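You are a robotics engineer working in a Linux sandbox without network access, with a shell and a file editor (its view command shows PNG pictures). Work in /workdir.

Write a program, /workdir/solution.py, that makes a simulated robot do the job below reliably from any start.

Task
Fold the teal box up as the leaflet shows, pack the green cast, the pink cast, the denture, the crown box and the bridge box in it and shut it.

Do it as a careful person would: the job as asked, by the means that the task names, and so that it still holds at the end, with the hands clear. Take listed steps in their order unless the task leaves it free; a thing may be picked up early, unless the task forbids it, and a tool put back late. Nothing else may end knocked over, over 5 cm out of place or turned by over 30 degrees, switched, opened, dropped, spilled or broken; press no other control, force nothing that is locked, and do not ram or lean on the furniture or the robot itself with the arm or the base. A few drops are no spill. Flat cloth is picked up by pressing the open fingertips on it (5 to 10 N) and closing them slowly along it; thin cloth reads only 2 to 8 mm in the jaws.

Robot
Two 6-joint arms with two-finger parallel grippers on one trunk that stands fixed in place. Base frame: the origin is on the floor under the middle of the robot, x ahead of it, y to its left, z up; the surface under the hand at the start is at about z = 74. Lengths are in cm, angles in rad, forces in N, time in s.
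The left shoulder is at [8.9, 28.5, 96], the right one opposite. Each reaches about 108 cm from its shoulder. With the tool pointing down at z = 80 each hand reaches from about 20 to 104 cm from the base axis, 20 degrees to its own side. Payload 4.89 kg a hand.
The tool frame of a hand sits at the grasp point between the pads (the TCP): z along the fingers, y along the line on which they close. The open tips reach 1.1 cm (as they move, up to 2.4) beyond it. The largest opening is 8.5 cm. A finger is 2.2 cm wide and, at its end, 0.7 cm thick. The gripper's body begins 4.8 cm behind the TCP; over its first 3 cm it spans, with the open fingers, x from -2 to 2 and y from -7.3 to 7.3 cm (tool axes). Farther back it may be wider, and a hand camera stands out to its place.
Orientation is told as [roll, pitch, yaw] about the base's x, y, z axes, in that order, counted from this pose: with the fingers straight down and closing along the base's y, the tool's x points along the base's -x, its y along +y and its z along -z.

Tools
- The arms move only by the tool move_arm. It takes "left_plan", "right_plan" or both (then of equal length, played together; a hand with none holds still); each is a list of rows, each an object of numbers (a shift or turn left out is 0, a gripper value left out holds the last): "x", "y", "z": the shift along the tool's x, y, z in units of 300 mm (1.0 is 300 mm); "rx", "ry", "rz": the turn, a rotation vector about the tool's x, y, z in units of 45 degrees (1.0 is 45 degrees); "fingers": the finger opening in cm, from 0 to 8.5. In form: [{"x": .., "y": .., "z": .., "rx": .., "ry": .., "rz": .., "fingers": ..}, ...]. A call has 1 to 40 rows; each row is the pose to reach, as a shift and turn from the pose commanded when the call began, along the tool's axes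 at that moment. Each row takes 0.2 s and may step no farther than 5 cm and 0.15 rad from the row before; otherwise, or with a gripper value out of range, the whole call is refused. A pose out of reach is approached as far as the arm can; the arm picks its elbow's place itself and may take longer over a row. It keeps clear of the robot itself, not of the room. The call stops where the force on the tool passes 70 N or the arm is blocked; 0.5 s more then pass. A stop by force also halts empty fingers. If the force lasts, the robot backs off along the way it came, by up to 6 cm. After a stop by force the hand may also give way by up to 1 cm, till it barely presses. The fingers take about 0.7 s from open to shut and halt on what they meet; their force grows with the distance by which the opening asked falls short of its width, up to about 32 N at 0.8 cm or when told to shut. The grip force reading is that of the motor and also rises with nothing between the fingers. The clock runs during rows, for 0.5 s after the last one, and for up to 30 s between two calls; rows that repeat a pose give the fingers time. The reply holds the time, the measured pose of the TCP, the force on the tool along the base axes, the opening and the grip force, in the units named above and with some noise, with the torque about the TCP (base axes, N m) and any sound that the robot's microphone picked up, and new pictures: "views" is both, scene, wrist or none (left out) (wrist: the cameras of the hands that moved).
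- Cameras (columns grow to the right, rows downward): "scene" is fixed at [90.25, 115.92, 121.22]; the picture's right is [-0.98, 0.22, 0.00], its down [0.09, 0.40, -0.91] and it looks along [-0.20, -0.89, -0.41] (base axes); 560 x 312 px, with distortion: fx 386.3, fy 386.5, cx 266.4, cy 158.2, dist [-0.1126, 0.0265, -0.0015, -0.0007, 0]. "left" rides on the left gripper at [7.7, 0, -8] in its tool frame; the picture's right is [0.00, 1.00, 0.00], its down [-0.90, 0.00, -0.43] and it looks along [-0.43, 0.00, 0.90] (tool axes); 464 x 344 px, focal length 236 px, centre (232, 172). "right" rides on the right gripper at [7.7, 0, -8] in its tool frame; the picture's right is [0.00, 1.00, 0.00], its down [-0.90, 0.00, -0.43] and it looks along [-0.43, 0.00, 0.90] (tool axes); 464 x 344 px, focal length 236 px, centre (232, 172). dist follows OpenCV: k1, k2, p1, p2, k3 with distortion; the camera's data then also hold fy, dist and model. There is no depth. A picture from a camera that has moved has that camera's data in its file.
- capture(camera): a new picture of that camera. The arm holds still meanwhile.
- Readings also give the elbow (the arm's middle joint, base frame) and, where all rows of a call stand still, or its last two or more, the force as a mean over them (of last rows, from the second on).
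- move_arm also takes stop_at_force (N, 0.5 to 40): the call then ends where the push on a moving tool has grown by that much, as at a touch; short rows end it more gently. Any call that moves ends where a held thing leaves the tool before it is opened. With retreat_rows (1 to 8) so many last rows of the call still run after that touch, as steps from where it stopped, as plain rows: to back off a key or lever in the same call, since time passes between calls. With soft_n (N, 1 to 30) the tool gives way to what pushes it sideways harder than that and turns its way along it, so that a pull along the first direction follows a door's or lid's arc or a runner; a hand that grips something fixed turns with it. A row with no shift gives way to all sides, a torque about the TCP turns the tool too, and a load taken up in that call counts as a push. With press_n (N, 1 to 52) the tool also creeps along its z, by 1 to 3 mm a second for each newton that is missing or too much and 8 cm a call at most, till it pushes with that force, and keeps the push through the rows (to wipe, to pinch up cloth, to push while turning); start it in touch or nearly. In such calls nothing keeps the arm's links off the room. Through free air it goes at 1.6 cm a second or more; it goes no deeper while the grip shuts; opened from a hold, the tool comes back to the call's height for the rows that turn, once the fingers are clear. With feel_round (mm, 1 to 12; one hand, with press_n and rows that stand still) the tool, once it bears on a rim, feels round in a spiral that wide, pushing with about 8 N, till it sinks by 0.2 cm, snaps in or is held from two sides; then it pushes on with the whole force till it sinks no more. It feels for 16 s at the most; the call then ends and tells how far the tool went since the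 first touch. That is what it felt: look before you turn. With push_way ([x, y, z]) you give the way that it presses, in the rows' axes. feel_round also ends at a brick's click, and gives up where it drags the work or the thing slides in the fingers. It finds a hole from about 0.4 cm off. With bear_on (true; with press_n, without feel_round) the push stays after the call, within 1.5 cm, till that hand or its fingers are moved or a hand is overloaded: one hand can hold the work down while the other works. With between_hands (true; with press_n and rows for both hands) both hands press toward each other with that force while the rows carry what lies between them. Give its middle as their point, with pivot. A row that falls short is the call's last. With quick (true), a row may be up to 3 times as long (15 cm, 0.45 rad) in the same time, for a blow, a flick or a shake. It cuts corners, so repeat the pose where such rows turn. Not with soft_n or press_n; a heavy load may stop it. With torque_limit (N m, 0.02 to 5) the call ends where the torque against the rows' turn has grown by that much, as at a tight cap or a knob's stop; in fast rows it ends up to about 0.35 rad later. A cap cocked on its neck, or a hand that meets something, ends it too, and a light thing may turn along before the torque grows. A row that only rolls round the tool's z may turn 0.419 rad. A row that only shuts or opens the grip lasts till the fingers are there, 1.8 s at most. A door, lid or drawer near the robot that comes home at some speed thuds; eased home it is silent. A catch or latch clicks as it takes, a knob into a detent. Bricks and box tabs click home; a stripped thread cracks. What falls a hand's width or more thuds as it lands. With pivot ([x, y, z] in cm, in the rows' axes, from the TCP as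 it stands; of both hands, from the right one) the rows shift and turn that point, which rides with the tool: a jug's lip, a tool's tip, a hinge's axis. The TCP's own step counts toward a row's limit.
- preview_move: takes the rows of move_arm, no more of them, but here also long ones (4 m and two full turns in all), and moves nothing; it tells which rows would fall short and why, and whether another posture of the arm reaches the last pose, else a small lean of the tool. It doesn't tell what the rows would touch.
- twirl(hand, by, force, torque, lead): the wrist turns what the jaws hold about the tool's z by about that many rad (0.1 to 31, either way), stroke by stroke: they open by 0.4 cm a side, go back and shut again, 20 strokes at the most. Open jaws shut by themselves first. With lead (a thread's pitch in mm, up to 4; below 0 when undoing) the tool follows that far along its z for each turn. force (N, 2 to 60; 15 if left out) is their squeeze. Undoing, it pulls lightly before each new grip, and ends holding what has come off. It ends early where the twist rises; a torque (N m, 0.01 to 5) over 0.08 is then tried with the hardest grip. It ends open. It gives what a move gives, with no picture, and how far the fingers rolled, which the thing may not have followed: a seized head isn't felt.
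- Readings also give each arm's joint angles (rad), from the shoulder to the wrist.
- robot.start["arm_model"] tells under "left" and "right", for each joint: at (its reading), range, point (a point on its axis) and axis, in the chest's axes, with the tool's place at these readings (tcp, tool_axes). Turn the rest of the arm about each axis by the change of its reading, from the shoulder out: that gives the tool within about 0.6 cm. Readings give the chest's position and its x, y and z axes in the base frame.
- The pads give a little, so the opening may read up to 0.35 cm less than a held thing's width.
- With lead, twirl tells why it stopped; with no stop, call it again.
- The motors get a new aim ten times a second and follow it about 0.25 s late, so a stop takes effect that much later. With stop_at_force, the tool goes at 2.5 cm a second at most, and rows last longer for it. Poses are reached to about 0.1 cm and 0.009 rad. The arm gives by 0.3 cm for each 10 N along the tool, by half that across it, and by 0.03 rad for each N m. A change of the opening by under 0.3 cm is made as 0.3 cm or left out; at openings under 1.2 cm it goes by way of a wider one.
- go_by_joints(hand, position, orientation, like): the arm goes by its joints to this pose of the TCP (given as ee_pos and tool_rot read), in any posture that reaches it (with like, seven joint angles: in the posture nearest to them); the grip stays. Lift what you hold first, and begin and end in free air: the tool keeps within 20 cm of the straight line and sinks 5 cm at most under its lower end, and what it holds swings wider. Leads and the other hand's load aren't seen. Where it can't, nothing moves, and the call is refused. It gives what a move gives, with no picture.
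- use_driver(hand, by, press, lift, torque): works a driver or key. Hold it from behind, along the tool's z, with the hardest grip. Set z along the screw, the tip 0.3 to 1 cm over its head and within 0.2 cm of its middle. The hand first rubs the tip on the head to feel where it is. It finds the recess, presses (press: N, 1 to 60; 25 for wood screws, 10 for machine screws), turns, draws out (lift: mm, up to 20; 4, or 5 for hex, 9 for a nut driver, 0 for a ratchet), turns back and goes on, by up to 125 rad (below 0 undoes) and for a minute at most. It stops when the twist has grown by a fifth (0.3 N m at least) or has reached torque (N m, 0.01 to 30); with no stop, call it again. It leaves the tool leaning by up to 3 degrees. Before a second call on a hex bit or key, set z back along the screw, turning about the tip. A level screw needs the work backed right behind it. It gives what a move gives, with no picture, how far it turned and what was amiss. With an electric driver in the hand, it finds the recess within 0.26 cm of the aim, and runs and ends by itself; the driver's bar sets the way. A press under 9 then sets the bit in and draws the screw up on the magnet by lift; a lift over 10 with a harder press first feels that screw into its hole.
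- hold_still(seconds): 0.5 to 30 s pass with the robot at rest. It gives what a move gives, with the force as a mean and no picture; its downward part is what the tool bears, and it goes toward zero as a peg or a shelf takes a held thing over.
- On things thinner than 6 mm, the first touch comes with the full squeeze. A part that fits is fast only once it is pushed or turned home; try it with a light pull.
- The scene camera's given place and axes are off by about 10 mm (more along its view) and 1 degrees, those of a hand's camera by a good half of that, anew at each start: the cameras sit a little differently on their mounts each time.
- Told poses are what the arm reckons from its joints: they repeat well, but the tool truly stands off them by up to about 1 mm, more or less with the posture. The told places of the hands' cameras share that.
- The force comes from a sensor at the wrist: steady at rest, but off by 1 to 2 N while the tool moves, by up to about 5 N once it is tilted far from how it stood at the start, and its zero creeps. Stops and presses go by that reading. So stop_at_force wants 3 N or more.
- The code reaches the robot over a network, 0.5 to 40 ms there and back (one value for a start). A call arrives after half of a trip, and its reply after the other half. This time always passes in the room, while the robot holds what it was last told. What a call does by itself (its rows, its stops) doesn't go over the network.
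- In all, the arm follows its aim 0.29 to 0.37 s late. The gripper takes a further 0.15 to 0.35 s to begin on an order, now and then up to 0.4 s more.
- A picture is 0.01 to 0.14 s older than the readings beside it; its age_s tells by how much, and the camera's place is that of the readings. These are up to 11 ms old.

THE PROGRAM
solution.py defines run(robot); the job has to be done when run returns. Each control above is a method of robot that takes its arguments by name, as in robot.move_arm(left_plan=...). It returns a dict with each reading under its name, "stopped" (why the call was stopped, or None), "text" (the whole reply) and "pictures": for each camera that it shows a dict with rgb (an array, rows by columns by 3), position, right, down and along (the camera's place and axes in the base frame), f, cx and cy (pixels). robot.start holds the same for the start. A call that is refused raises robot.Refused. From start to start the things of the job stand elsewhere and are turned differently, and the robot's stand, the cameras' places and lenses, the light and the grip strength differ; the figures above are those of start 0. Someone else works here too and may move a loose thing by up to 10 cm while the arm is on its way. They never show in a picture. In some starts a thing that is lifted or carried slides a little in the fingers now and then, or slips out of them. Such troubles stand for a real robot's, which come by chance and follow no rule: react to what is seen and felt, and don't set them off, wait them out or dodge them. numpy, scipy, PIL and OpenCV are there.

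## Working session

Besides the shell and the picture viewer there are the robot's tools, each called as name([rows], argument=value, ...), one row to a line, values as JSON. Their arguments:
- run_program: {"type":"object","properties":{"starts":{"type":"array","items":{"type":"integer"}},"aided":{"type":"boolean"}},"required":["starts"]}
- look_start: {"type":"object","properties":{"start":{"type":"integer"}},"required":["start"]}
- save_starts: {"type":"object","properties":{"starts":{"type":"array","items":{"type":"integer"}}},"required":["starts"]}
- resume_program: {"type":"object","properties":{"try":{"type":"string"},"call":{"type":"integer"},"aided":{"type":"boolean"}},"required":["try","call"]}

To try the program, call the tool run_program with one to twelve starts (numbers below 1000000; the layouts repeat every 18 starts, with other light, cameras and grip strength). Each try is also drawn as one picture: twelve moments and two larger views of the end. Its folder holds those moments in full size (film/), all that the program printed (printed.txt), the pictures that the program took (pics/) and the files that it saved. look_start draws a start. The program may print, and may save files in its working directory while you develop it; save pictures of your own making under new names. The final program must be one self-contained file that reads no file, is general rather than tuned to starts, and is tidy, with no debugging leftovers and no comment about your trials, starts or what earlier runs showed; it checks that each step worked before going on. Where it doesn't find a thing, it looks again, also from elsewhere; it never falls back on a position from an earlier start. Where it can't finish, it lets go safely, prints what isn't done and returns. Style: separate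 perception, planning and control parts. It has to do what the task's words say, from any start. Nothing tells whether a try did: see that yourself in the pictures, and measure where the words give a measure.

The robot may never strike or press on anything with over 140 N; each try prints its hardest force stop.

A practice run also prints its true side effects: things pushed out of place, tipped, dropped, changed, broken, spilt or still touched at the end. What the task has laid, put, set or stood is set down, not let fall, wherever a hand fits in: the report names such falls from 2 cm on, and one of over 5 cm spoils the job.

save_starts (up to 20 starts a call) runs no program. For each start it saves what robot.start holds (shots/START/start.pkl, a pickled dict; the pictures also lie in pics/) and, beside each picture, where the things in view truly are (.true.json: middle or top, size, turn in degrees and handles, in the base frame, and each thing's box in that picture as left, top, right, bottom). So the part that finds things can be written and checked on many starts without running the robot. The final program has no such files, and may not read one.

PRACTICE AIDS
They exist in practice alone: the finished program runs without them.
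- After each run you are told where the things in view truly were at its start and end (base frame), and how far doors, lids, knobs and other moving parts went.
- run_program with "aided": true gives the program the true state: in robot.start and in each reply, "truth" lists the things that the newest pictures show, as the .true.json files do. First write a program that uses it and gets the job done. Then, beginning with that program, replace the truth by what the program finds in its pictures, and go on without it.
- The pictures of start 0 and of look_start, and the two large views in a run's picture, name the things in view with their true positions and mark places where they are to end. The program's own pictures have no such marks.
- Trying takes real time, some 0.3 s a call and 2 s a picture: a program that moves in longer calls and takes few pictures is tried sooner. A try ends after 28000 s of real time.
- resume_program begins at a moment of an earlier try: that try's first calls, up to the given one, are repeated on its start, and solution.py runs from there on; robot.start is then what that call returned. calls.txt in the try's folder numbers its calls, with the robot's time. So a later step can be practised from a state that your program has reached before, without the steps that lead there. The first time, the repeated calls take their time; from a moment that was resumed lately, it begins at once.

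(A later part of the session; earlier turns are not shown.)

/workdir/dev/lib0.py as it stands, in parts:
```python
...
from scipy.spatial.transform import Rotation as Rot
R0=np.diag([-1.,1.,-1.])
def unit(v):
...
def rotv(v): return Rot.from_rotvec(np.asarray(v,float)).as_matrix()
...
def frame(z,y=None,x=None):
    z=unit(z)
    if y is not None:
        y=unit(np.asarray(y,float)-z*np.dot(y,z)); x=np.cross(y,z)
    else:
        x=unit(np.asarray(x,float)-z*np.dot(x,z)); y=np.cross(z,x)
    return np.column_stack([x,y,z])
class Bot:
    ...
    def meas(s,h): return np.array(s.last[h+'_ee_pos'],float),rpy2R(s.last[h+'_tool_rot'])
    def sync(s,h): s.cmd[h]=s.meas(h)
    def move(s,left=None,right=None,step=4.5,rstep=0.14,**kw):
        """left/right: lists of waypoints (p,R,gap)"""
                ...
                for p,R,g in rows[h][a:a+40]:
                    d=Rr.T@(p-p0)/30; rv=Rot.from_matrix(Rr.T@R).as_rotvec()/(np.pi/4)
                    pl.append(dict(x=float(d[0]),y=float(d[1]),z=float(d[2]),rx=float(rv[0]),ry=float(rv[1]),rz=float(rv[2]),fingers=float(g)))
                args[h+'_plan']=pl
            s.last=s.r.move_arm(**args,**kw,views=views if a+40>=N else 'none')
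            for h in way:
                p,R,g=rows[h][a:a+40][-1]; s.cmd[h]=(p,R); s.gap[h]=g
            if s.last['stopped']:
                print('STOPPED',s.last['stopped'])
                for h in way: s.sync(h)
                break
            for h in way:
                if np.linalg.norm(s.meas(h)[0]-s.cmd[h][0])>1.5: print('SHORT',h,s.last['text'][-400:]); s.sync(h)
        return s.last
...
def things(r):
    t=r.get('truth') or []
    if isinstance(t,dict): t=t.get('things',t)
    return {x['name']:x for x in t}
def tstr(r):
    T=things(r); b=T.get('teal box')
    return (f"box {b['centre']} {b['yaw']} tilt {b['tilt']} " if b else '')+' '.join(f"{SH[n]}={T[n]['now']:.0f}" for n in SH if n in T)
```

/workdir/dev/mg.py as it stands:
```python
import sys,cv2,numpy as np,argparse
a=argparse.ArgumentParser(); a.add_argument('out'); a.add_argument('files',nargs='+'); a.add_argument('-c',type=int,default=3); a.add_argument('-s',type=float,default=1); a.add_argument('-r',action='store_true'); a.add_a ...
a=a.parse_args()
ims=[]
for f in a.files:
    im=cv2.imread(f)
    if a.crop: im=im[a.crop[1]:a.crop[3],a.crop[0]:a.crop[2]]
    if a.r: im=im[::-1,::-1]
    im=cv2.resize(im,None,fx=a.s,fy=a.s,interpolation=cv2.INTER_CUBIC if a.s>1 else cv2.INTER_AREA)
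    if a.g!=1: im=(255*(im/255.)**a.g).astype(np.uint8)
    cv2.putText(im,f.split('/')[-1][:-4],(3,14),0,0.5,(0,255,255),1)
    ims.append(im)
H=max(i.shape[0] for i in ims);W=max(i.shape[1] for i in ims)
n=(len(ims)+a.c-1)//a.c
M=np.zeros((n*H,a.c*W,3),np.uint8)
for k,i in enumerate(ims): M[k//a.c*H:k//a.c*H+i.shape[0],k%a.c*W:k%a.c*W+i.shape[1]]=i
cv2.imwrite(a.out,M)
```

run_program(starts=[0], aided=true)

```text
start 0: the program ran to its end; ended at 63 s after 36 calls; force stops 0; side effects: case box is still touched; picture: runs/004_start0/film.png
truly, at the start (base frame, cm): teal box middle [70.1, 18.4, 74.1], turned -26.0 degrees; green cast middle [87.8, 61.0, 75.3], turned 139.0 degrees; teal box inside top [70.2, 18.5, 74.3], turned -26.0 degrees; pink cast middle [102.7, 57.6, 75.3], turned 34.0 degrees; denture middle [52.0, -7.0, 75.0], turned -132.0 degrees; crown box middle [71.9, -9.0, 75.1], turned -21.0 degrees; bridge box middle [44.0, 12.1, 75.1], turned -93.0 degrees; teal box left back ear middle [63.7, 33.5, 74.1], turned to 0.0 degrees (shut 90.0, open 0.0); teal box left side middle [59.0, 23.9, 74.1], turned to 0.0 degrees (shut 90.0, open 0.0); teal box inner wall middle [62.5, 3.1, 74.1], turned to -0.0 degrees (shut 90.0, open 0.0); teal box left lid wing middle [69.5, 42.8, 74.1], turned to 0.0 degrees (shut 90.0, open 0.0); teal box wall top middle [63.9, 5.8, 74.1], turned to -0.0 degrees (shut 90.0, open 0.0); teal box front wall middle [65.2, 8.6, 74.1], turned to -0.0 degrees (shut 90.0, open 0.0); teal box left front ear middle [54.2, 14.2, 74.1], turned to -0.0 degrees (shut 90.0, open 0.0); teal box back wall middle [74.9, 28.2, 74.1], turned to -0.0 degrees (shut 90.0, open 0.0); teal box right front ear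 middle [76.4, 3.2, 74.1], turned to -0.0 degrees (shut 90.0, open 0.0)
truly, at the end (base frame, cm): teal box middle [70.1, 18.4, 74.1], turned -26.0 degrees; green cast middle [87.8, 61.0, 75.3], turned 139.0 degrees; teal box inside top [70.2, 18.5, 74.3], turned -26.0 degrees; pink cast middle [102.7, 57.6, 75.3], turned 34.0 degrees; denture middle [52.0, -7.0, 75.0], turned -132.0 degrees; crown box middle [71.9, -9.0, 75.1], turned -21.0 degrees; bridge box middle [44.0, 12.1, 75.1], turned -93.0 degrees; teal box left side middle [59.0, 23.9, 74.1], turned to -0.0 degrees (shut 90.0, open 0.0); teal box front wall middle [65.3, 8.6, 74.2], turned to 0.0 degrees (shut 90.0, open 0.0); teal box right side middle [81.3, 12.9, 74.2], turned to 0.0 degrees (shut 90.0, open 0.0); teal box right front ear middle [76.5, 3.2, 74.2], turned to 0.0 degrees (shut 90.0, open 0.0); teal box wall top middle [63.9, 5.8, 74.2], turned to -0.0 degrees (shut 90.0, open 0.0); teal box left front ear middle [54.3, 14.2, 74.2], turned to 0.0 degrees (shut 90.0, open 0.0); teal box left back ear middle [63.8, 33.5, 74.2], turned to 0.0 degrees (shut 90.0, open 0.0); teal box inner wall middle [62.6, 3.1, 74.2], turned to -0.0 degrees (shut 90.0, open 0.0); teal box back wall middle [75.0, 28.2, 74.1], turned to 0.0 degrees (shut 90.0, open 0.0)
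truly, parts that move: teal box left back ear turns from 90 (shut) to 0 (open) degrees: 0 at the start, 0 to 0 on the way, 0 at the end; teal box left side turns from 90 (shut) to 0 (open) degrees: 0 at the start, 0 to 0 on the way, -0 at the end; teal box inner wall turns from 90 (shut) to 0 (open) degrees: -0 at the start, -0 to -0 on the way, -0 at the end; teal box left lid wing turns from 90 (shut) to 0 (open) degrees: 0 at the start, 0 to 0 on the way, 0 at the end; teal box wall top turns from 90 (shut) to 0 (open) degrees: -0 at the start, -0 to -0 on the way, -0 at the end; teal box front wall turns from 90 (shut) to 0 (open) degrees: -0 at the start, -0 to -0 on the way, 0 at the end; teal box left front ear turns from 90 (shut) to 0 (open) degrees: -0 at the start, -0 to -0 on the way, 0 at the end; teal box back wall turns from 90 (shut) to 0 (open) degrees: -0 at the start, -0 to -0 on the way, 0 at the end
.97] FL=[-0.1 -0.2  0. ] FR=[ 0.6 -1.5 15.1] box [70.1, 18.4, 74.1] -26.0 tilt 0 LS=-0 RS=0 LFE=0 RFE=0 LBE=0 FW=0 WT=-0 IW=-0 BW=0 
x-13 t=36.6 tip=[-1.412e+01  1.000e-02  2.450e+00] FL=[-0.3 -0.3 -0.1] FR=[-0.1 -1.  15.2] box [70.1, 18.4, 74.1] -26.0 tilt 0 LS=-0 RS=0 LFE=0 RFE=0 LBE=0 FW=0 WT=-0 IW=-0 BW=0 
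x-12 t=37.9 tip=[-13.11   0.02   2.47] FL=[-0.7 -0.2  0.1] FR=[ 0.5 -1.4 15. ] box [70.1, 18.4, 74.1] -26.0 tilt 0 LS=-0 RS=0 LFE=0 RFE=0 LBE=0 FW=0 WT=-0 IW=-0 BW=0 
x-11 t=39.2 tip=[-12.11  -0.     2.45] FL=[-0.5 -0.3 -0.2] FR=[ 0.3 -1.1 15.3] box [70.1, 18.4, 74.1] -26.0 tilt 0 LS=-0 RS=0 LFE=0 RFE=0 LBE=0 FW=0 WT=-0 IW=-0 BW=0 
x-10 t=40.5 tip=[-11.09  -0.02   2.45] FL=[-0.8  0.1 -0.1] FR=[ 0.3 -1.2 15.3] box [70.1, 18.4, 74.1] -26.0 tilt 0 LS=-0 RS=0 LFE=0 RFE=0 LBE=0 FW=0 WT=-0 IW=-0 BW=0 
x-9.7 t=41.7 tip=[-10.82  -0.05   2.49] FL=[-0.2 -0.3 -0.3] FR=[ 0.4 -1.3 15.1] box [70.1, 18.4, 74.1] -26.0 tilt 0 LS=-0 RS=0 LFE=0 RFE=0 LBE=0 FW=0 WT=-0 IW=-0 BW=0 
release t=43.0 tip=[-15.07   0.06   2.47] FL=[-0.3 -0.4 -0.2] FR=[ 1.  -1.8 15.3] box [70.1, 18.4, 74.1] -26.0 tilt 0 LS=-0 RS=0 LFE=0 RFE=0 LBE=0 FW=0 WT=-0 IW=-0 BW=0 
x-9 t=44.5 tip=[-10.07  -0.04   2.44] FL=[-0.4  0.  -0.3] FR=[ 0.4 -0.9 15.4] box [70.1, 18.4, 74.1] -26.0 tilt 0 LS=-0 RS=0 LFE=0 RFE=0 LBE=0 FW=0 WT=-0 IW=-0 BW=0 
release t=46.0 tip=[-1.506e+01  1.000e-02  2.440e+00] FL=[ 0.2 -0.1 -0.2] FR=[ 0.3 -1.2 15.4] box [70.1, 18.4, 74.1] -26.0 tilt 0 LS=-0 RS=0 LFE=0 RFE=0 LBE=0 FW=0 WT=-0 IW=-0 BW=0 
x-8 t=47.5 tip=[-9.1  -0.    2.41] FL=[-0.8  0.1 -0.3] FR=[-0.2 -0.8 15. ] box [70.1, 18.4, 74.1] -26.0 tilt 0 LS=-0 RS=0 LFE=0 RFE=0 LBE=0 FW=0 WT=-0 IW=-0 BW=0 
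release t=49.0 tip=[-15.09   0.02   2.46] FL=[-0.  -0.1 -0.1] FR=[ 0.6 -1.4 15.1] box [70.1, 18.4, 74.1] -26.0 tilt 0 LS=-0 RS=0 LFE=0 RFE=0 LBE=0 FW=0 WT=-0 IW=-0 BW=0 
x-7.5 t=50.5 tip=[-8.61 -0.    2.44] FL=[-0.6 -0.3  0.1] FR=[ 0.3 -1.  15.3] box [70.1, 18.4, 74.1] -26.0 tilt 0 LS=-0 RS=0 LFE=0 RFE=0 LBE=0 FW=0 WT=-0 IW=-0 BW=0 
release t=52.0 tip=[-15.11  -0.04   2.45] FL=[-0.5 -0.4 -0.3] FR=[ 0.4 -1.1 15.1] box [70.1, 18.4, 74.1] -26.0 tilt 0 LS=-0 RS=0 LFE=0 RFE=0 LBE=0 FW=0 WT=-0 IW=-0 BW=0 
wait t=62.5 tip=[-15.1   -0.05   2.45] FL=[-0.3 -0.4  0. ] FR=[ 0.5 -1.1 15.1] box [70.1, 18.4, 74.1] -26.0 tilt 0 LS=-0 RS=0 LFE=0 RFE=0 LBE=0 FW=0 WT=-0 IW=-0 BW=0 
end t=63.4 tip=[-15.1   -0.05   2.45] FL=[-0.3 -0.3 -0.2] FR=[ 0.4 -1.1 15.1] box [70.1, 18.4, 74.1] -26.0 tilt 0 LS=-0 RS=0 LFE=0 RFE=0 LBE=0 FW=0 WT=-0 IW=-0 BW=0
```

```bash
cd /workdir; sed 's/ RS=.*//' runs/004_start0/printed.txt | grep -v -E '^(left_|right_|chest|time_s)' | head -40 | cut -c1-260
```

```text
<class 'list'> [{'name': 'teal box', 'centre': [70.1, 18.4, 74.1], 'size': [19.3, 16.3, 0.3], 'yaw': -26.0, 'tilt': 0, 'foot_top_z': [74.0, 74.3]}, {'name': 'green cast', 'centre': [87.8, 61.0, 75.3], 'size': [6.6, 5.8, 2.6], 'yaw': 139.0, 'tilt': 0, 'foot_top
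above t=3.6 tip=[-17.1   -0.04   1.49] FL=[ 0.1 -0.2  0.2] FR=[ 0.4 -0.2  0.9] box [70.1, 18.4, 74.1] -26.0 tilt 0 LS=0
STOPPED stopped in row 9 (right hand): the force on the tool changed by as much as was asked; the commanded pose now lies on the row's line, as far along as the tool got
touch R t=5.9 tip=[ 4.07 -3.    0.82] FL=[0.1 0.  0.1] FR=[0.4 0.2 1.5] box [70.1, 18.4, 74.1] -26.0 tilt 0 LS=0
right joints allow a turn about the tool's z of: [3.665, -2.443]
stopped in row 9 (right hand): the force on the tool changed by as much as was asked; the commanded pose now lies on the row's line, as far along as the tool got
press R t=7.8 tip=[ 4.08 -2.98  0.77] FL=[0.  0.  0.4] FR=[-2.  -2.5 15.4] box [70.1, 18.4, 74.1] -26.0 tilt 0 LS=0
right joints allow a turn about the tool's z of: [3.665, -2.443]
STOPPED stopped in row 18 (left hand): the force on the tool changed by as much as was asked; the commanded pose now lies on the row's line, as far along as the tool got
touch L t=11.8 tip=[-1.718e+01 -9.000e-02  1.000e-02] FL=[-0.2 -0.3  0.5] FR=[-1.9 -2.4 15.4] box [70.1, 18.4, 74.1] -26.0 tilt 0 LS=0
still t=13.1 tip=[-17.17  -0.08   0.02] FL=[-0.1 -0.4  0.3] FR=[-1.7 -2.4 15.5] box [70.1, 18.4, 74.1] -26.0 tilt 0 LS=0
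up t=14.4 tip=[-17.09  -0.08   0.07] FL=[-0.4 -0.2  0.3] FR=[-1.8 -2.5 15.1] box [70.1, 18.4, 74.1] -26.0 tilt 0 LS=0
up t=15.7 tip=[-17.15  -0.03   0.09] FL=[-0.4 -0.5  0.2] FR=[-1.7 -2.4 15.2] box [70.1, 18.4, 74.1] -26.0 tilt 0 LS=0
up t=17.0 tip=[-17.15  -0.03   0.09] FL=[-0.4 -0.4  0.3] FR=[-1.6 -2.4 15.2] box [70.1, 18.4, 74.1] -26.0 tilt 0 LS=-0
up t=18.3 tip=[-17.1   -0.04   0.23] FL=[-0.3 -0.3  0.2] FR=[-1.8 -2.4 15.3] box [70.1, 18.4, 74.1] -26.0 tilt 0 LS=-0
STOPPED stopped in row 12 (left hand): the force on the tool changed by as much as was asked; the commanded pose now lies on the row's line, as far along as the tool got
edge L t=21.1 tip=[-16.21   0.03   0.16] FL=[-0.  -0.2  0.2] FR=[ 0.5 -0.5 13. ] box [70.1, 18.4, 74.1] -26.0 tilt 0 LS=-0
still t=22.4 tip=[-16.22   0.03   0.17] FL=[-0.  -0.1  0. ] FR=[ 0.3 -1.3 15.2] box [70.1, 18.4, 74.1] -26.0 tilt 0 LS=-0
a3 t=23.7 tip=[-16.2    0.     0.38] FL=[-0.4 -0.3  0.3] FR=[ 0.5 -1.3 15.1] box [70.1, 18.4, 74.1] -26.0 tilt 0 LS=-0
a6 t=25.0 tip=[-16.22   0.     0.6 ] FL=[-0.5 -0.6  0.2] FR=[ 0.5 -1.4 15. ] box [70.1, 18.4, 74.1] -26.0 tilt 0 LS=-0
a10 t=26.3 tip=[-16.14  -0.     0.95] FL=[-0.  -0.4 -0.4] FR=[ 0.6 -1.4 15.2] box [70.1, 18.4, 74.1] -26.0 tilt 0 LS=-0
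a15 t=27.6 tip=[-16.08   0.03   1.38] FL=[-0.  -0.4 -0.3] FR=[ 0.3 -1.4 15.1] box [70.1, 18.4, 74.1] -26.0 tilt 0 LS=-0
a20 t=28.9 tip=[-15.92   0.03   1.83] FL=[-0.  -0.4 -0.2] FR=[ 0.3 -1.4 15.2] box [70.1, 18.4, 74.1] -26.0 tilt 0 LS=-0
a30 t=30.1 tip=[-1.557e+01 -1.000e-02  2.730e+00] FL=[-0.2 -0.1 -0.2] FR=[ 0.5 -1.3 15.2] box [70.1, 18.4, 74.1] -26.0 tilt 0 LS=-0
a40 t=31.4 tip=[-15.11  -0.02   3.48] FL=[-0.2 -0.5 -0.6] FR=[ 0.4 -1.3 15.1] box [70.1, 18.4, 74.1] -26.0 tilt 0 LS=-0
a50 t=32.7 tip=[-14.46   0.02   4.09] FL=[-0.2 -0.2 -0.4] FR=[ 0.3 -1.2 15.2] box [70.1, 18.4, 74.1] -26.0 tilt 0 LS=-0
release t=34.0 tip=[-18.12  -0.     3.97] FL=[-0.1 -0.2  0. ] FR=[ 0.6 -1.5 15.1] box [70.1, 18.4, 74.1] -26.0 tilt 0 LS=-0
x-13 t=36.6 tip=[-1.412e+01  1.000e-02  2.450e+00] FL=[-0.3 -0.3 -0.1] FR=[-0.1 -1.  15.2] box [70.1, 18.4, 74.1] -26.0 tilt 0 LS=-0
x-12 t=37.9 tip=[-13.11   0.02   2.47] FL=[-0.7 -0.2  0.1] FR=[ 0.5 -1.4 15. ] box [70.1, 18.4, 74.1] -26.0 tilt 0 LS=-0
x-11 t=39.2 tip=[-12.11  -0.     2.45] FL=[-0.5 -0.3 -0.2] FR=[ 0.3 -1.1 15.3] box [70.1, 18.4, 74.1] -26.0 tilt 0 LS=-0
x-10 t=40.5 tip=[-11.09  -0.02   2.45] FL=[-0.8  0.1 -0.1] FR=[ 0.3 -1.2 15.3] box [70.1, 18.4, 74.1] -26.0 tilt 0 LS=-0
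x-9.7 t=41.7 tip=[-10.82  -0.05   2.49] FL=[-0.2 -0.3 -0.3] FR=[ 0.4 -1.3 15.1] box [70.1, 18.4, 74.1] -26.0 tilt 0 LS=-0
release t=43.0 tip=[-15.07   0.06   2.47] FL=[-0.3 -0.4 -0.2] FR=[ 1.  -1.8 15.3] box [70.1, 18.4, 74.1] -26.0 tilt 0 LS=-0
x-9 t=44.5 tip=[-10.07  -0.04   2.44] FL=[-0.4  0.  -0.3] FR=[ 0.4 -0.9 15.4] box [70.1, 18.4, 74.1] -26.0 tilt 0 LS=-0
release t=46.0 tip=[-1.506e+01  1.000e-02  2.440e+00] FL=[ 0.2 -0.1 -0.2] FR=[ 0.3 -1.2 15.4] box [70.1, 18.4, 74.1] -26.0 tilt 0 LS=-0
x-8 t=47.5 tip=[-9.1  -0.    2.41] FL=[-0.8  0.1 -0.3] FR=[-0.2 -0.8 15. ] box [70.1, 18.4, 74.1] -26.0 tilt 0 LS=-0
release t=49.0 tip=[-15.09   0.02   2.46] FL=[-0.  -0.1 -0.1] FR=[ 0.6 -1.4 15.1] box [70.1, 18.4, 74.1] -26.0 tilt 0 LS=-0
x-7.5 t=50.5 tip=[-8.61 -0.    2.44] FL=[-0.6 -0.3  0.1] FR=[ 0.3 -1.  15.3] box [70.1, 18.4, 74.1] -26.0 tilt 0 LS=-0
release t=52.0 tip=[-15.11  -0.04   2.45] FL=[-0.5 -0.4 -0.3] FR=[ 0.4 -1.1 15.1] box [70.1, 18.4, 74.1] -26.0 tilt 0 LS=-0
wait t=62.5 tip=[-15.1   -0.05   2.45] FL=[-0.3 -0.4  0. ] FR=[ 0.5 -1.1 15.1] box [70.1, 18.4, 74.1] -26.0 tilt 0 LS=-0
```

```bash
cd /workdir/dev; sed -i 's/^R0=np.diag/np.set_printoptions(suppress=True,linewidth=200)\nR0=np.diag/' lib0.py; sed -i "s/print('STOPPED',s.last\['stopped'\])/print('STOPPED',s.last['stopped'][:90])/" lib0.py; cat > e4.py <<'E'
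def run(robot):
    b=Bot(robot)
    c=np.array([70.1,18.4,74.]); Rb=rotv([0,0,np.radians(-26)])
    W=lambda *p:c+Rb@np.array(p,float)
    def rep(tag,h='left'):
        p,R=b.meas(h); tip=Rb.T@(p+R[:,2]*2.4-c)
        print(f"{tag} t={b.last['time_s']} tip={np.round(tip,2)} FL={np.round(Rb.T@b.last['left_force'],1)} FR={np.round(Rb.T@b.last['right_force'],1)} {tstr(b.last).split(' RS')[0]}",b.last.get('sound',''))
    Rh=Rb@frame([-0.1,0.55,-1],x=[0,-1,0])
    ph=W(4,-3,0.8)-Rh[:,2]*2.4
    Rl=Rb@frame([0,0,-1],x=[-1,0,0])
    pl=lambda x,z:W(x-1.1,0,z+2.4)
    b.move(left=[(pl(-16,10),Rl,0)],right=[(ph+[0,0,10],Rh,0)])
    b.move(left=[(pl(-15.5,1.5),Rl,0)],right=[(ph+[0,0,.3],Rh,0)]); rep('above')
    d=Rh.T@[0,0,-1]
    b.move(right=[(None,None)]*6,press_n=15,push_way=list(map(float,d)),bear_on=True); rep('press R','right'); b.sync('right')
    b.move(left=[(pl(-15.4,.1),Rl,0)]*2); rep('low')
    b.move(left=[(None,None)]*4,press_n=5,push_way=[-1,0,0]); rep('edge'); b.sync('left')
    b.move(left=[(None,None)]*3); rep('still')
    q=Rb.T@(b.cmd['left'][0]-c); x0=q[0]+1.1; z0=q[2]-2.4
    L=5.25
    for aa in((3,6,10),(14,17,20),(24,27,30),(35,40,45,50)):
        b.move(left=[(pl(x0+L*(1-np.cos(r))-.15*np.sin(r),z0+L*np.sin(r)),Rl) for r in np.radians(aa)],press_n=5,push_way=[-1,0,0]); rep(f'a{aa[-1]}'); b.sync('left')
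    b.move(left=[(pl(-17,4),Rl)]*3,views='both'); rep('release')
    b.move(left=[(pl(-17,1.5),Rl)]*3)
    for x in(-13,-12,-11,-10,-9.7):
        b.move(left=[(pl(x,2.5),Rl)]*3); rep(f'x{x}')
    b.move(left=[(pl(-14,2.5),Rl)]*3,views='both'); rep('release')
    for x in(-9,-8,-7.5,-7):
        b.move(left=[(pl(x,2.5),Rl)]*3); rep(f'x{x}')
        b.move(left=[(pl(-14,2.5),Rl)]*3); rep('release')
    b.last=robot.hold_still(seconds=10); rep('wait')
    b.move(left=[(None,None)],views='both'); rep('end')
E
cat lib0.py e4.py > ../solution.py
```

```text
(no output)
```

run_program(starts=[0], aided=true)

```text
start 0: the program ran to its end; ended at 48 s after 28 calls; force stops 0; side effects: case box is still touched; picture: runs/005_start0/film.png
truly, at the start (base frame, cm): teal box middle [70.1, 18.4, 74.1], turned -26.0 degrees; green cast middle [87.8, 61.0, 75.3], turned 139.0 degrees; teal box inside top [70.2, 18.5, 74.3], turned -26.0 degrees; pink cast middle [102.7, 57.6, 75.3], turned 34.0 degrees; denture middle [52.0, -7.0, 75.0], turned -132.0 degrees; crown box middle [71.9, -9.0, 75.1], turned -21.0 degrees; bridge box middle [44.0, 12.1, 75.1], turned -93.0 degrees; teal box left back ear middle [63.7, 33.5, 74.1], turned to 0.0 degrees (shut 90.0, open 0.0); teal box left side middle [59.0, 23.9, 74.1], turned to 0.0 degrees (shut 90.0, open 0.0); teal box inner wall middle [62.5, 3.1, 74.1], turned to -0.0 degrees (shut 90.0, open 0.0); teal box left lid wing middle [69.5, 42.8, 74.1], turned to 0.0 degrees (shut 90.0, open 0.0); teal box wall top middle [63.9, 5.8, 74.1], turned to -0.0 degrees (shut 90.0, open 0.0); teal box front wall middle [65.2, 8.6, 74.1], turned to -0.0 degrees (shut 90.0, open 0.0); teal box left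 front ear middle [54.2, 14.2, 74.1], turned to -0.0 degrees (shut 90.0, open 0.0); teal box back wall middle [74.9, 28.2, 74.1], turned to -0.0 degrees (shut 90.0, open 0.0); teal box right front ear middle [76.4, 3.2, 74.1], turned to -0.0 degrees (shut 90.0, open 0.0)
truly, at the end (base frame, cm): teal box middle [70.2, 18.4, 74.1], turned -26.0 degrees; green cast middle [87.8, 61.0, 75.3], turned 139.0 degrees; teal box inside top [70.3, 18.6, 74.3], turned -26.0 degrees; pink cast middle [102.7, 57.6, 75.3], turned 34.0 degrees; denture middle [52.0, -7.0, 75.0], turned -132.0 degrees; crown box middle [71.9, -9.0, 75.1], turned -21.0 degrees; bridge box middle [44.0, 12.1, 75.1], turned -93.0 degrees; teal box left side middle [59.1, 23.9, 74.2], turned to 0.5 degrees (shut 90.0, open 0.0); teal box front wall middle [65.4, 8.6, 74.2], turned to 0.0 degrees (shut 90.0, open 0.0); teal box right side middle [81.4, 12.9, 74.2], turned to 0.0 degrees (shut 90.0, open 0.0); teal box right front ear middle [76.6, 3.3, 74.2], turned to 0.0 degrees (shut 90.0, open 0.0); teal box wall top middle [64.0, 5.8, 74.2], turned to -0.0 degrees (shut 90.0, open 0.0); teal box left front ear middle [54.3, 14.3, 74.2], turned to 0.0 degrees (shut 90.0, open 0.0); teal box left back ear middle [63.9, 33.6, 74.2], turned to 0.0 degrees (shut 90.0, open 0.0); teal box inner wall middle [62.7, 3.1, 74.2], turned to -0.0 degrees (shut 90.0, open 0.0); teal box back wall middle [75.1, 28.2, 74.1], turned to 0.0 degrees (shut 90.0, open 0.0)
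truly, parts that move: teal box left back ear turns from 90 (shut) to 0 (open) degrees: 0 at the start, 0 to 0 on the way, 0 at the end; teal box left side turns from 90 (shut) to 0 (open) degrees: 0 at the start, 0 to 0.5 on the way, 0.5 at the end; teal box inner wall turns from 90 (shut) to 0 (open) degrees: -0 at the start, -0 to -0 on the way, -0 at the end; teal box left lid wing turns from 90 (shut) to 0 (open) degrees: 0 at the start, 0 to 0 on the way, 0 at the end; teal box wall top turns from 90 (shut) to 0 (open) degrees: -0 at the start, -0 to -0 on the way, -0 at the end; teal box front wall turns from 90 (shut) to 0 (open) degrees: -0 at the start, -0 to -0 on the way, 0 at the end; teal box left front ear turns from 90 (shut) to 0 (open) degrees: -0 at the start, -0 to -0 on the way, 0 at the end; teal box back wall turns from 90 (shut) to 0 (open) degrees: -0 at the start, -0 to -0 on the way, 0 at the end
.2 -0.1  0.2] FR=[ 0.2 -2.2 14.6] box [70.2, 18.4, 74.1] -26.0 tilt 0 LS=0 
a20 t=12.1 tip=[-15.45  -0.06   1.98] FL=[ 0.  -0.1 -0.2] FR=[ 0.3 -2.2 14.7] box [70.2, 18.4, 74.1] -26.0 tilt 0 LS=0 
a30 t=13.4 tip=[-15.13  -0.03   2.79] FL=[-0.4 -0.2  0. ] FR=[ 0.2 -2.2 14.7] box [70.2, 18.4, 74.1] -26.0 tilt 0 LS=0 
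a50 t=14.9 tip=[-13.88   0.07   4.16] FL=[-0.3 -0.5 -0.3] FR=[ 0.2 -2.1 14.9] box [70.2, 18.4, 74.1] -26.0 tilt 0 LS=0 
release t=16.1 tip=[-18.06  -0.05   3.98] FL=[ 0.1 -0.4  0.4] FR=[ 0.3 -1.8 14.6] box [70.2, 18.4, 74.1] -26.0 tilt 0 LS=0 
x-13 t=18.7 tip=[-14.06  -0.02   2.47] FL=[-0.6 -0.4 -0.1] FR=[ 0.4 -1.9 15. ] box [70.2, 18.4, 74.1] -26.0 tilt 0 LS=0 
x-12 t=20.0 tip=[-13.08  -0.03   2.44] FL=[-0.2 -0.4  0. ] FR=[ 0.6 -2.1 14.9] box [70.2, 18.4, 74.1] -26.0 tilt 0 LS=0 
x-11 t=21.3 tip=[-12.02  -0.04   2.49] FL=[-0.2 -0.3 -0.1] FR=[ 0.6 -1.9 15. ] box [70.2, 18.4, 74.1] -26.0 tilt 0 LS=0 
x-10 t=22.6 tip=[-11.08  -0.05   2.48] FL=[-0.5 -0.3 -0.2] FR=[ 0.5 -2.  14.7] box [70.2, 18.4, 74.1] -26.0 tilt 0 LS=0 
x-9.7 t=23.9 tip=[-10.76   0.01   2.44] FL=[-0.7 -0.7 -0.1] FR=[ 0.6 -1.7 14.7] box [70.2, 18.4, 74.1] -26.0 tilt 0 LS=0 
release t=25.2 tip=[-15.08   0.01   2.5 ] FL=[-0.  -0.4  0.2] FR=[ 0.6 -1.9 14.9] box [70.2, 18.4, 74.1] -26.0 tilt 0 LS=0 
x-9 t=26.6 tip=[-10.04  -0.02   2.46] FL=[ 0.1 -0.3  0.1] FR=[ 0.4 -2.  14.9] box [70.2, 18.4, 74.1] -26.0 tilt 0 LS=0 
release t=28.1 tip=[-15.05  -0.02   2.47] FL=[-0.3 -0.4  0.1] FR=[ 0.7 -1.9 14.8] box [70.2, 18.4, 74.1] -26.0 tilt 0 LS=0 
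x-8 t=29.6 tip=[-9.07 -0.02  2.43] FL=[-0.4 -0.2 -0.3] FR=[ 0.2 -1.7 15. ] box [70.2, 18.4, 74.1] -26.0 tilt 0 LS=0 
release t=31.1 tip=[-15.03  -0.07   2.43] FL=[-0.3 -0.7  0. ] FR=[ 0.7 -1.8 14.6] box [70.2, 18.4, 74.1] -26.0 tilt 0 LS=0 
x-7.5 t=32.6 tip=[-8.53 -0.04  2.49] FL=[-0.5 -0.3 -0.3] FR=[ 0.3 -1.6 14.9] box [70.2, 18.4, 74.1] -26.0 tilt 0 LS=0 
release t=34.1 tip=[-15.09  -0.06   2.5 ] FL=[ 0.  -0.5 -0.2] FR=[ 0.8 -2.6 14.9] box [70.2, 18.4, 74.1] -26.0 tilt 0 LS=0 
x-7 t=35.6 tip=[-8.06 -0.01  2.43] FL=[-0.2 -0.1 -0.4] FR=[ 0.5 -1.9 15.1] box [70.2, 18.4, 74.1] -26.0 tilt 0 LS=0 
release t=37.0 tip=[-15.04  -0.06   2.44] FL=[-0.2 -0.3  0.1] FR=[ 0.5 -1.7 14.6] box [70.2, 18.4, 74.1] -26.0 tilt 0 LS=0 
wait t=47.6 tip=[-15.03  -0.07   2.44] FL=[-0.3 -0.4 -0.1] FR=[ 0.5 -1.7 14.8] box [70.2, 18.4, 74.1] -26.0 tilt 0 LS=0 
end t=48.5 tip=[-15.03  -0.07   2.44] FL=[-0.1 -0.5 -0.1] FR=[ 0.6 -1.7 14.7] box [70.2, 18.4, 74.1] -26.0 tilt 0 LS=0
```

```bash
cd /workdir; head -8 runs/005_start0/printed.txt; python3 dev/mg.py v/a.png runs/005_start0/film/0{1,2,3}*.png  -c 3 -s 1
```

```text
above t=3.8 tip=[-16.61  -0.06   1.5 ] FL=[-0.1 -0.2  0.2] FR=[ 0.4 -0.4  0.6] box [70.1, 18.4, 74.1] -26.0 tilt 0 LS=0 
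press R t=5.7 tip=[ 4.06 -3.06  0.77] FL=[-0.2  0.1  0.2] FR=[-1.6 -3.1 15.3] box [70.1, 18.4, 74.1] -26.0 tilt 0 LS=0 
low t=6.7 tip=[-16.5   -0.07   0.11] FL=[0.1 0.  0.1] FR=[-1.6 -3.3 15.3] box [70.1, 18.4, 74.1] -26.0 tilt 0 LS=0 
edge t=8.2 tip=[-16.12  -0.02   0.13] FL=[-4.6  0.1  0.4] FR=[ 0.1 -2.3 14.8] box [70.2, 18.4, 74.1] -26.0 tilt 0 LS=-0 
still t=9.5 tip=[-16.11  -0.02   0.13] FL=[-4.6  0.   0.7] FR=[-0.  -2.2 14.6] box [70.2, 18.4, 74.1] -26.0 tilt 0 LS=-0 
a10 t=10.8 tip=[-15.88   0.02   0.97] FL=[-0.2 -0.1  0.2] FR=[ 0.2 -2.2 14.6] box [70.2, 18.4, 74.1] -26.0 tilt 0 LS=0 
a20 t=12.1 tip=[-15.45  -0.06   1.98] FL=[ 0.  -0.1 -0.2] FR=[ 0.3 -2.2 14.7] box [70.2, 18.4, 74.1] -26.0 tilt 0 LS=0 
a30 t=13.4 tip=[-15.13  -0.03   2.79] FL=[-0.4 -0.2  0. ] FR=[ 0.2 -2.2 14.7] box [70.2, 18.4, 74.1] -26.0 tilt 0 LS=0 
```

View /workdir/v/a.png

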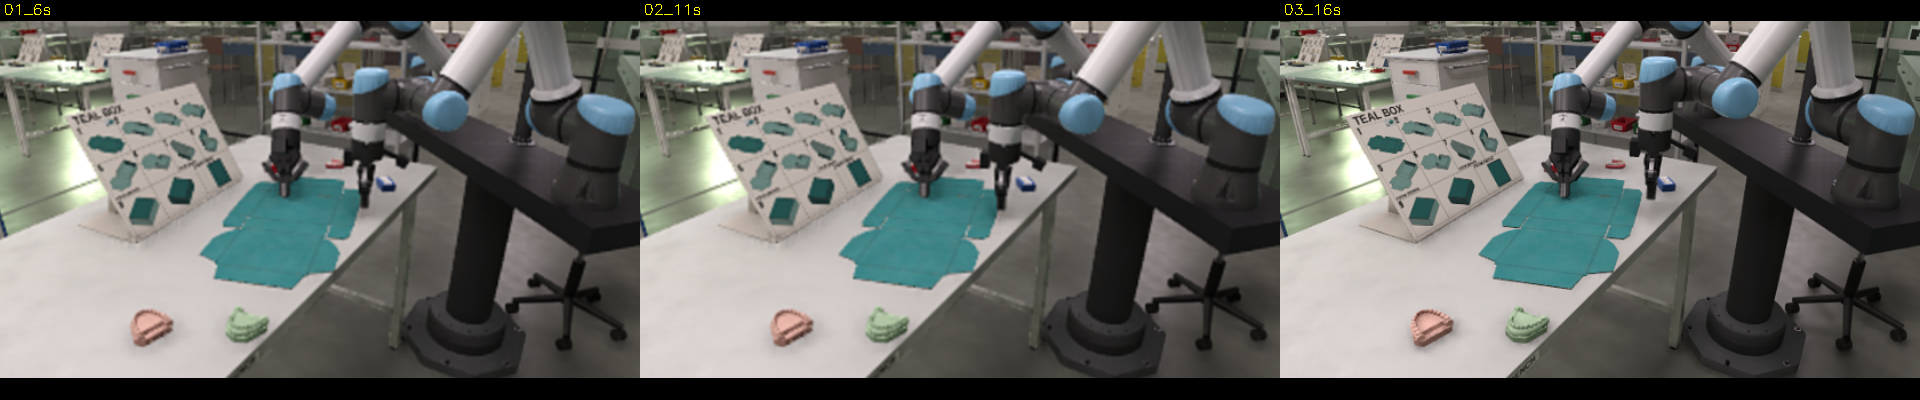

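```bash
cd /workdir/dev; cat > e5.py <<'E'
def run(robot):
    b=Bot(robot)
    c=np.array([70.1,18.4,74.]); Rb=rotv([0,0,np.radians(-26)])
    W=lambda *p:c+Rb@np.array(p,float)
    def rep(tag,h='left'):
        p,R=b.meas(h); tip=Rb.T@(p+R[:,2]*2.4-c)
        T=things(b.last)
        print(f"{tag} tip={np.round(tip,2)} FL={np.round(Rb.T@b.last['left_force'],1)} FR={np.round(Rb.T@b.last['right_force'],1)} {T['teal box']['centre']} {T['teal box left side']['now']}",b.last.get('sound',''))
    Rh=Rb@frame([-0.1,0.55,-1],x=[0,-1,0])
    ph=W(2,-1,0.8)-Rh[:,2]*2.4
    Rl=Rb@frame([0,0,-1],x=[-1,0,0])
    pl=lambda x,z:W(x-1.1,0,z+2.4)
    b.move(left=[(pl(-16,10),Rl,0)],right=[(ph+[0,0,10],Rh,0)])
    b.move(left=[(pl(-15.5,1.5),Rl,0)],right=[(ph+[0,0,.3],Rh,0)]); rep('above')
    d=Rh.T@[0,0,-1]
    b.move(right=[(None,None)]*8,press_n=30,push_way=list(map(float,d)),bear_on=True); rep('press R','right'); b.sync('right')
    for F in(6,12,20):
        b.move(left=[(pl(-15.5,1.5),Rl,0),(pl(-15.4,.05),Rl,0),(None,None)])
        b.move(left=[(None,None)]*6,press_n=F,push_way=[-1,0,0]); rep(f'edge {F}'); b.sync('left')
        for k in range(7):
            p=b.cmd['left'][0]
            b.move(left=[(p+[0,0,.1],Rl)]*3,press_n=F,push_way=[-1,0,0]); rep(f'  up'); 
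            m=b.meas('left')[0]; b.cmd['left']=(np.array([m[0],m[1],b.cmd['left'][0][2]]),Rl)
            if np.linalg.norm(b.last['left_force'])<2: break
        else:
            b.move(left=[(None,None)],views='both')
            break
E
cat lib0.py e5.py > ../solution.py
```

```text
(no output)
```

run_program(starts=[0], aided=true)

```text
start 0: the program ran to its end; ended at 32 s after 22 calls; force stops 0; side effects: case box is still touched; case box left side is still touched; picture: runs/006_start0/film.png
truly, at the start (base frame, cm): teal box middle [70.1, 18.4, 74.1], turned -26.0 degrees; green cast middle [87.8, 61.0, 75.3], turned 139.0 degrees; teal box inside top [70.2, 18.5, 74.3], turned -26.0 degrees; pink cast middle [102.7, 57.6, 75.3], turned 34.0 degrees; denture middle [52.0, -7.0, 75.0], turned -132.0 degrees; crown box middle [71.9, -9.0, 75.1], turned -21.0 degrees; bridge box middle [44.0, 12.1, 75.1], turned -93.0 degrees; teal box left back ear middle [63.7, 33.5, 74.1], turned to 0.0 degrees (shut 90.0, open 0.0); teal box left side middle [59.0, 23.9, 74.1], turned to 0.0 degrees (shut 90.0, open 0.0); teal box inner wall middle [62.5, 3.1, 74.1], turned to -0.0 degrees (shut 90.0, open 0.0); teal box left lid wing middle [69.5, 42.8, 74.1], turned to 0.0 degrees (shut 90.0, open 0.0); teal box wall top middle [63.9, 5.8, 74.1], turned to -0.0 degrees (shut 90.0, open 0.0); teal box front wall middle [65.2, 8.6, 74.1], turned to -0.0 degrees (shut 90.0, open 0.0); teal box left front ear middle [54.2, 14.2, 74.1], turned to -0.0 degrees (shut 90.0, open 0.0); teal box back wall middle [74.9, 28.2, 74.1], turned to -0.0 degrees (shut 90.0, open 0.0); teal box right front ear middle [76.4, 3.2, 74.1], turned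 to -0.0 degrees (shut 90.0, open 0.0)
truly, at the end (base frame, cm): teal box middle [70.4, 18.3, 74.1], turned -26.0 degrees; green cast middle [87.8, 61.0, 75.3], turned 139.0 degrees; teal box inside top [70.5, 18.4, 74.3], turned -26.0 degrees; pink cast middle [102.7, 57.6, 75.3], turned 34.0 degrees; denture middle [52.0, -7.0, 75.0], turned -132.0 degrees; crown box middle [71.9, -9.0, 75.1], turned -21.0 degrees; bridge box middle [44.0, 12.1, 75.1], turned -93.0 degrees; teal box left side middle [59.3, 23.8, 74.4], turned to 5.7 degrees (shut 90.0, open 0.0); teal box front wall middle [65.6, 8.5, 74.2], turned to 0.0 degrees (shut 90.0, open 0.0); teal box right side middle [81.6, 12.8, 74.2], turned to 0.0 degrees (shut 90.0, open 0.0); teal box left front ear middle [54.6, 14.2, 74.4], turned to 0.0 degrees (shut 90.0, open 0.0); teal box left back ear middle [64.1, 33.4, 74.4], turned to 0.0 degrees (shut 90.0, open 0.0); teal box wall top middle [64.2, 5.7, 74.2], turned to -0.0 degrees (shut 90.0, open 0.0); teal box back wall middle [75.3, 28.1, 74.1], turned to 0.0 degrees (shut 90.0, open 0.0); teal box right front ear middle [76.8, 3.1, 74.2], turned to 0.0 degrees (shut 90.0, open 0.0); teal box inner wall middle [62.9, 3.0, 74.2], turned to -0.0 degrees (shut 90.0, open 0.0)
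truly, parts that move: teal box left back ear turns from 90 (shut) to 0 (open) degrees: 0 at the start, 0 to 0 on the way, 0 at the end; teal box left side turns from 90 (shut) to 0 (open) degrees: 0 at the start, 0 to 5.7 on the way, 5.7 at the end; teal box inner wall turns from 90 (shut) to 0 (open) degrees: -0 at the start, -0 to -0 on the way, -0 at the end; teal box left lid wing turns from 90 (shut) to 0 (open) degrees: 0 at the start, 0 to 0 on the way, 0 at the end; teal box wall top turns from 90 (shut) to 0 (open) degrees: -0 at the start, -0 to -0 on the way, -0 at the end; teal box front wall turns from 90 (shut) to 0 (open) degrees: -0 at the start, -0 to 0.1 on the way, 0 at the end; teal box left front ear turns from 90 (shut) to 0 (open) degrees: -0 at the start, -0 to -0 on the way, 0 at the end; teal box back wall turns from 90 (shut) to 0 (open) degrees: -0 at the start, -0 to -0 on the way, 0 at the end
above tip=[-16.59  -0.03   1.54] FL=[-0.1 -0.   0.4] FR=[ 0.5 -0.3  0.7] [70.1, 18.4, 74.1] 0.0 
press R tip=[ 2.07 -0.99  0.75] FL=[-0.1  0.3  0. ] FR=[-4.5 -6.8 31.3] [70.1, 18.4, 74.1] 0.0 
edge 6 tip=[-16.2   -0.04   0.07] FL=[-6.6 -0.2  1.8] FR=[-3.9 -6.2 30.9] [70.1, 18.4, 74.1] -0.0 
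  up tip=[-16.18  -0.02   0.06] FL=[-6.6  0.2 -0.1] FR=[-3.5 -6.  31. ] [70.1, 18.4, 74.1] 0.0 
  up tip=[-16.15  -0.02   0.14] FL=[-7.3  0.2 -0.1] FR=[-2.1 -5.3 28.9] [70.2, 18.4, 74.1] 0.7 
  up tip=[-16.13  -0.02   0.31] FL=[-7.4  0.2  0. ] FR=[-1.5 -5.2 28.9] [70.2, 18.4, 74.1] 2.3 
  up tip=[-16.14   0.01   0.38] FL=[-6.7  0.1 -0.9] FR=[-1.5 -5.1 28.9] [70.2, 18.4, 74.1] 3.2 
  up tip=[-16.11  -0.02   0.43] FL=[-7.1 -0.5 -0.7] FR=[-1.4 -4.9 28.6] [70.2, 18.4, 74.1] 3.9 
  up tip=[-16.12   0.01   0.58] FL=[-7.1 -0.2 -0.5] FR=[-1.2 -4.8 28.9] [70.2, 18.4, 74.1] 4.8 
  up tip=[-15.85   0.02   0.78] FL=[-0.3 -0.3 -0.2] FR=[-1.3 -4.6 29. ] [70.2, 18.4, 74.1] 0.8 
edge 12 tip=[-15.9   -0.03   0.01] FL=[-8.5  1.9  0.7] FR=[ 1.5 -4.6 28.3] [70.4, 18.3, 74.1] 0.0 
  up tip=[-15.88  -0.03   0.05] FL=[-10.9   2.3  -0.5] FR=[ 2.  -4.6 28.2] [70.4, 18.3, 74.1] 0.4 
  up tip=[-15.89  -0.04   0.09] FL=[-11.1   2.   -0.5] FR=[ 1.9 -3.3 29.6] [70.4, 18.3, 74.1] 1.0 
  up tip=[-15.86  -0.03   0.22] FL=[-10.7   2.3  -0.6] FR=[ 2.2 -3.2 29.5] [70.4, 18.3, 74.1] 2.3 
  up tip=[-15.84  -0.01   0.33] FL=[-13.3   1.7  -0.2] FR=[ 2.4 -3.2 29.5] [70.4, 18.3, 74.1] 3.5 
  up tip=[-15.83  -0.02   0.34] FL=[-13.3   1.4  -0.4] FR=[ 2.6 -3.  29.3] [70.4, 18.3, 74.1] 3.6 
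  up tip=[-15.83  -0.03   0.44] FL=[-10.6   2.4  -1.1] FR=[ 2.7 -2.9 29.6] [70.4, 18.3, 74.1] 4.7 
  up tip=[-15.83  -0.01   0.55] FL=[-10.3   2.2  -1.4] FR=[ 2.6 -2.8 29.5] [70.4, 18.3, 74.1] 5.7
```

```bash
cd /workdir/dev; cat > e6.py <<'E'
def run(robot):
    b=Bot(robot)
    c=np.array([70.1,18.4,74.]); Rb=rotv([0,0,np.radians(-26)])
    W=lambda *p:c+Rb@np.array(p,float)
    def rep(tag,h='left'):
        p,R=b.meas(h); tip=Rb.T@(p+R[:,2]*2.4-c)
        T=things(b.last); a=np.radians(T['teal box left side']['now']); F=Rb.T@b.last['left_force']
        print(f"{tag} tip={np.round(tip+[1.1,0,0],2)} FL={np.round(F,1)} Ft={-F[0]*np.sin(a)-F[2]*np.cos(a):.1f} FR={np.round(Rb.T@b.last['right_force'],1)} {T['teal box']['centre']} {T['teal box left side']['now']}",b.last.get('sound',''))
        return np.degrees(a)
    Rh=Rb@frame([-0.1,0.55,-1],x=[0,-1,0])
    ph=W(3,-1,0.8)-Rh[:,2]*2.4
    Rl=Rb@frame([0,0,-1],x=[-1,0,0])
    pl=lambda x,z:W(x-1.1,0,z+2.4)
    b.move(left=[(pl(-16,10),Rl,0)],right=[(ph+[0,0,10],Rh,0)])
    b.move(left=[(pl(-15.5,1.5),Rl,0)],right=[(ph+[0,0,.3],Rh,0)]); rep('above')
    d=Rh.T@[0,0,-1]
    b.move(right=[(None,None)]*6,press_n=30,push_way=list(map(float,d)),bear_on=True); rep('press R','right'); b.sync('right')
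    b.move(left=[(pl(-15.3,.0),Rl,0),(pl(-15.1,0.0),Rl,0)]); rep('low')
    F=13
    b.move(left=[(None,None)]*3,press_n=F,push_way=[-1,0,0]); rep(f'edge {F}'); b.sync('left')
    L=5.35; a0=0
    arc=lambda a:Rb@np.array([L*(1-np.cos(a)),0,L*np.sin(a)])
    for a1 in(6,12,20,30,40,50,60):
        p=b.cmd['left'][0]; r0,r1=np.radians([a0,a1]); rm=(r0+r1)/2
        pw=Rl.T@Rb@[np.cos(rm),0,-np.sin(rm)]
        b.move(left=[(p+arc(r)-arc(r0),Rl) for r in np.linspace(r0,r1,4)[1:]],press_n=F,push_way=list(map(float,pw))); a=rep(f'a{a1}'); b.sync('left'); a0=a1
        if a<a1-10: break
    p=b.cmd['left'][0]
    b.move(left=[(p+Rb@[-1,0,1],Rl),(pl(-17,5),Rl)]); a=rep('release')
    if a<15: return
    b.move(left=[(pl(-17,.8),Rl)])
    for x,z in((-14,.8),(-13,1.5),(-12,2),(-11,2.5),(-10,2.5),(-14,2.5),(-9,2.5),(-14,2.5),(-8,2.5),(-14,2.5),(-7,2.5),(-14,2.5)):
        b.move(left=[(pl(x,z),Rl)]*2); rep(f'x{x}')
    b.last=robot.hold_still(seconds=5); rep('wait')
E
cat lib0.py e6.py > ../solution.py
```

```text
(no output)
```

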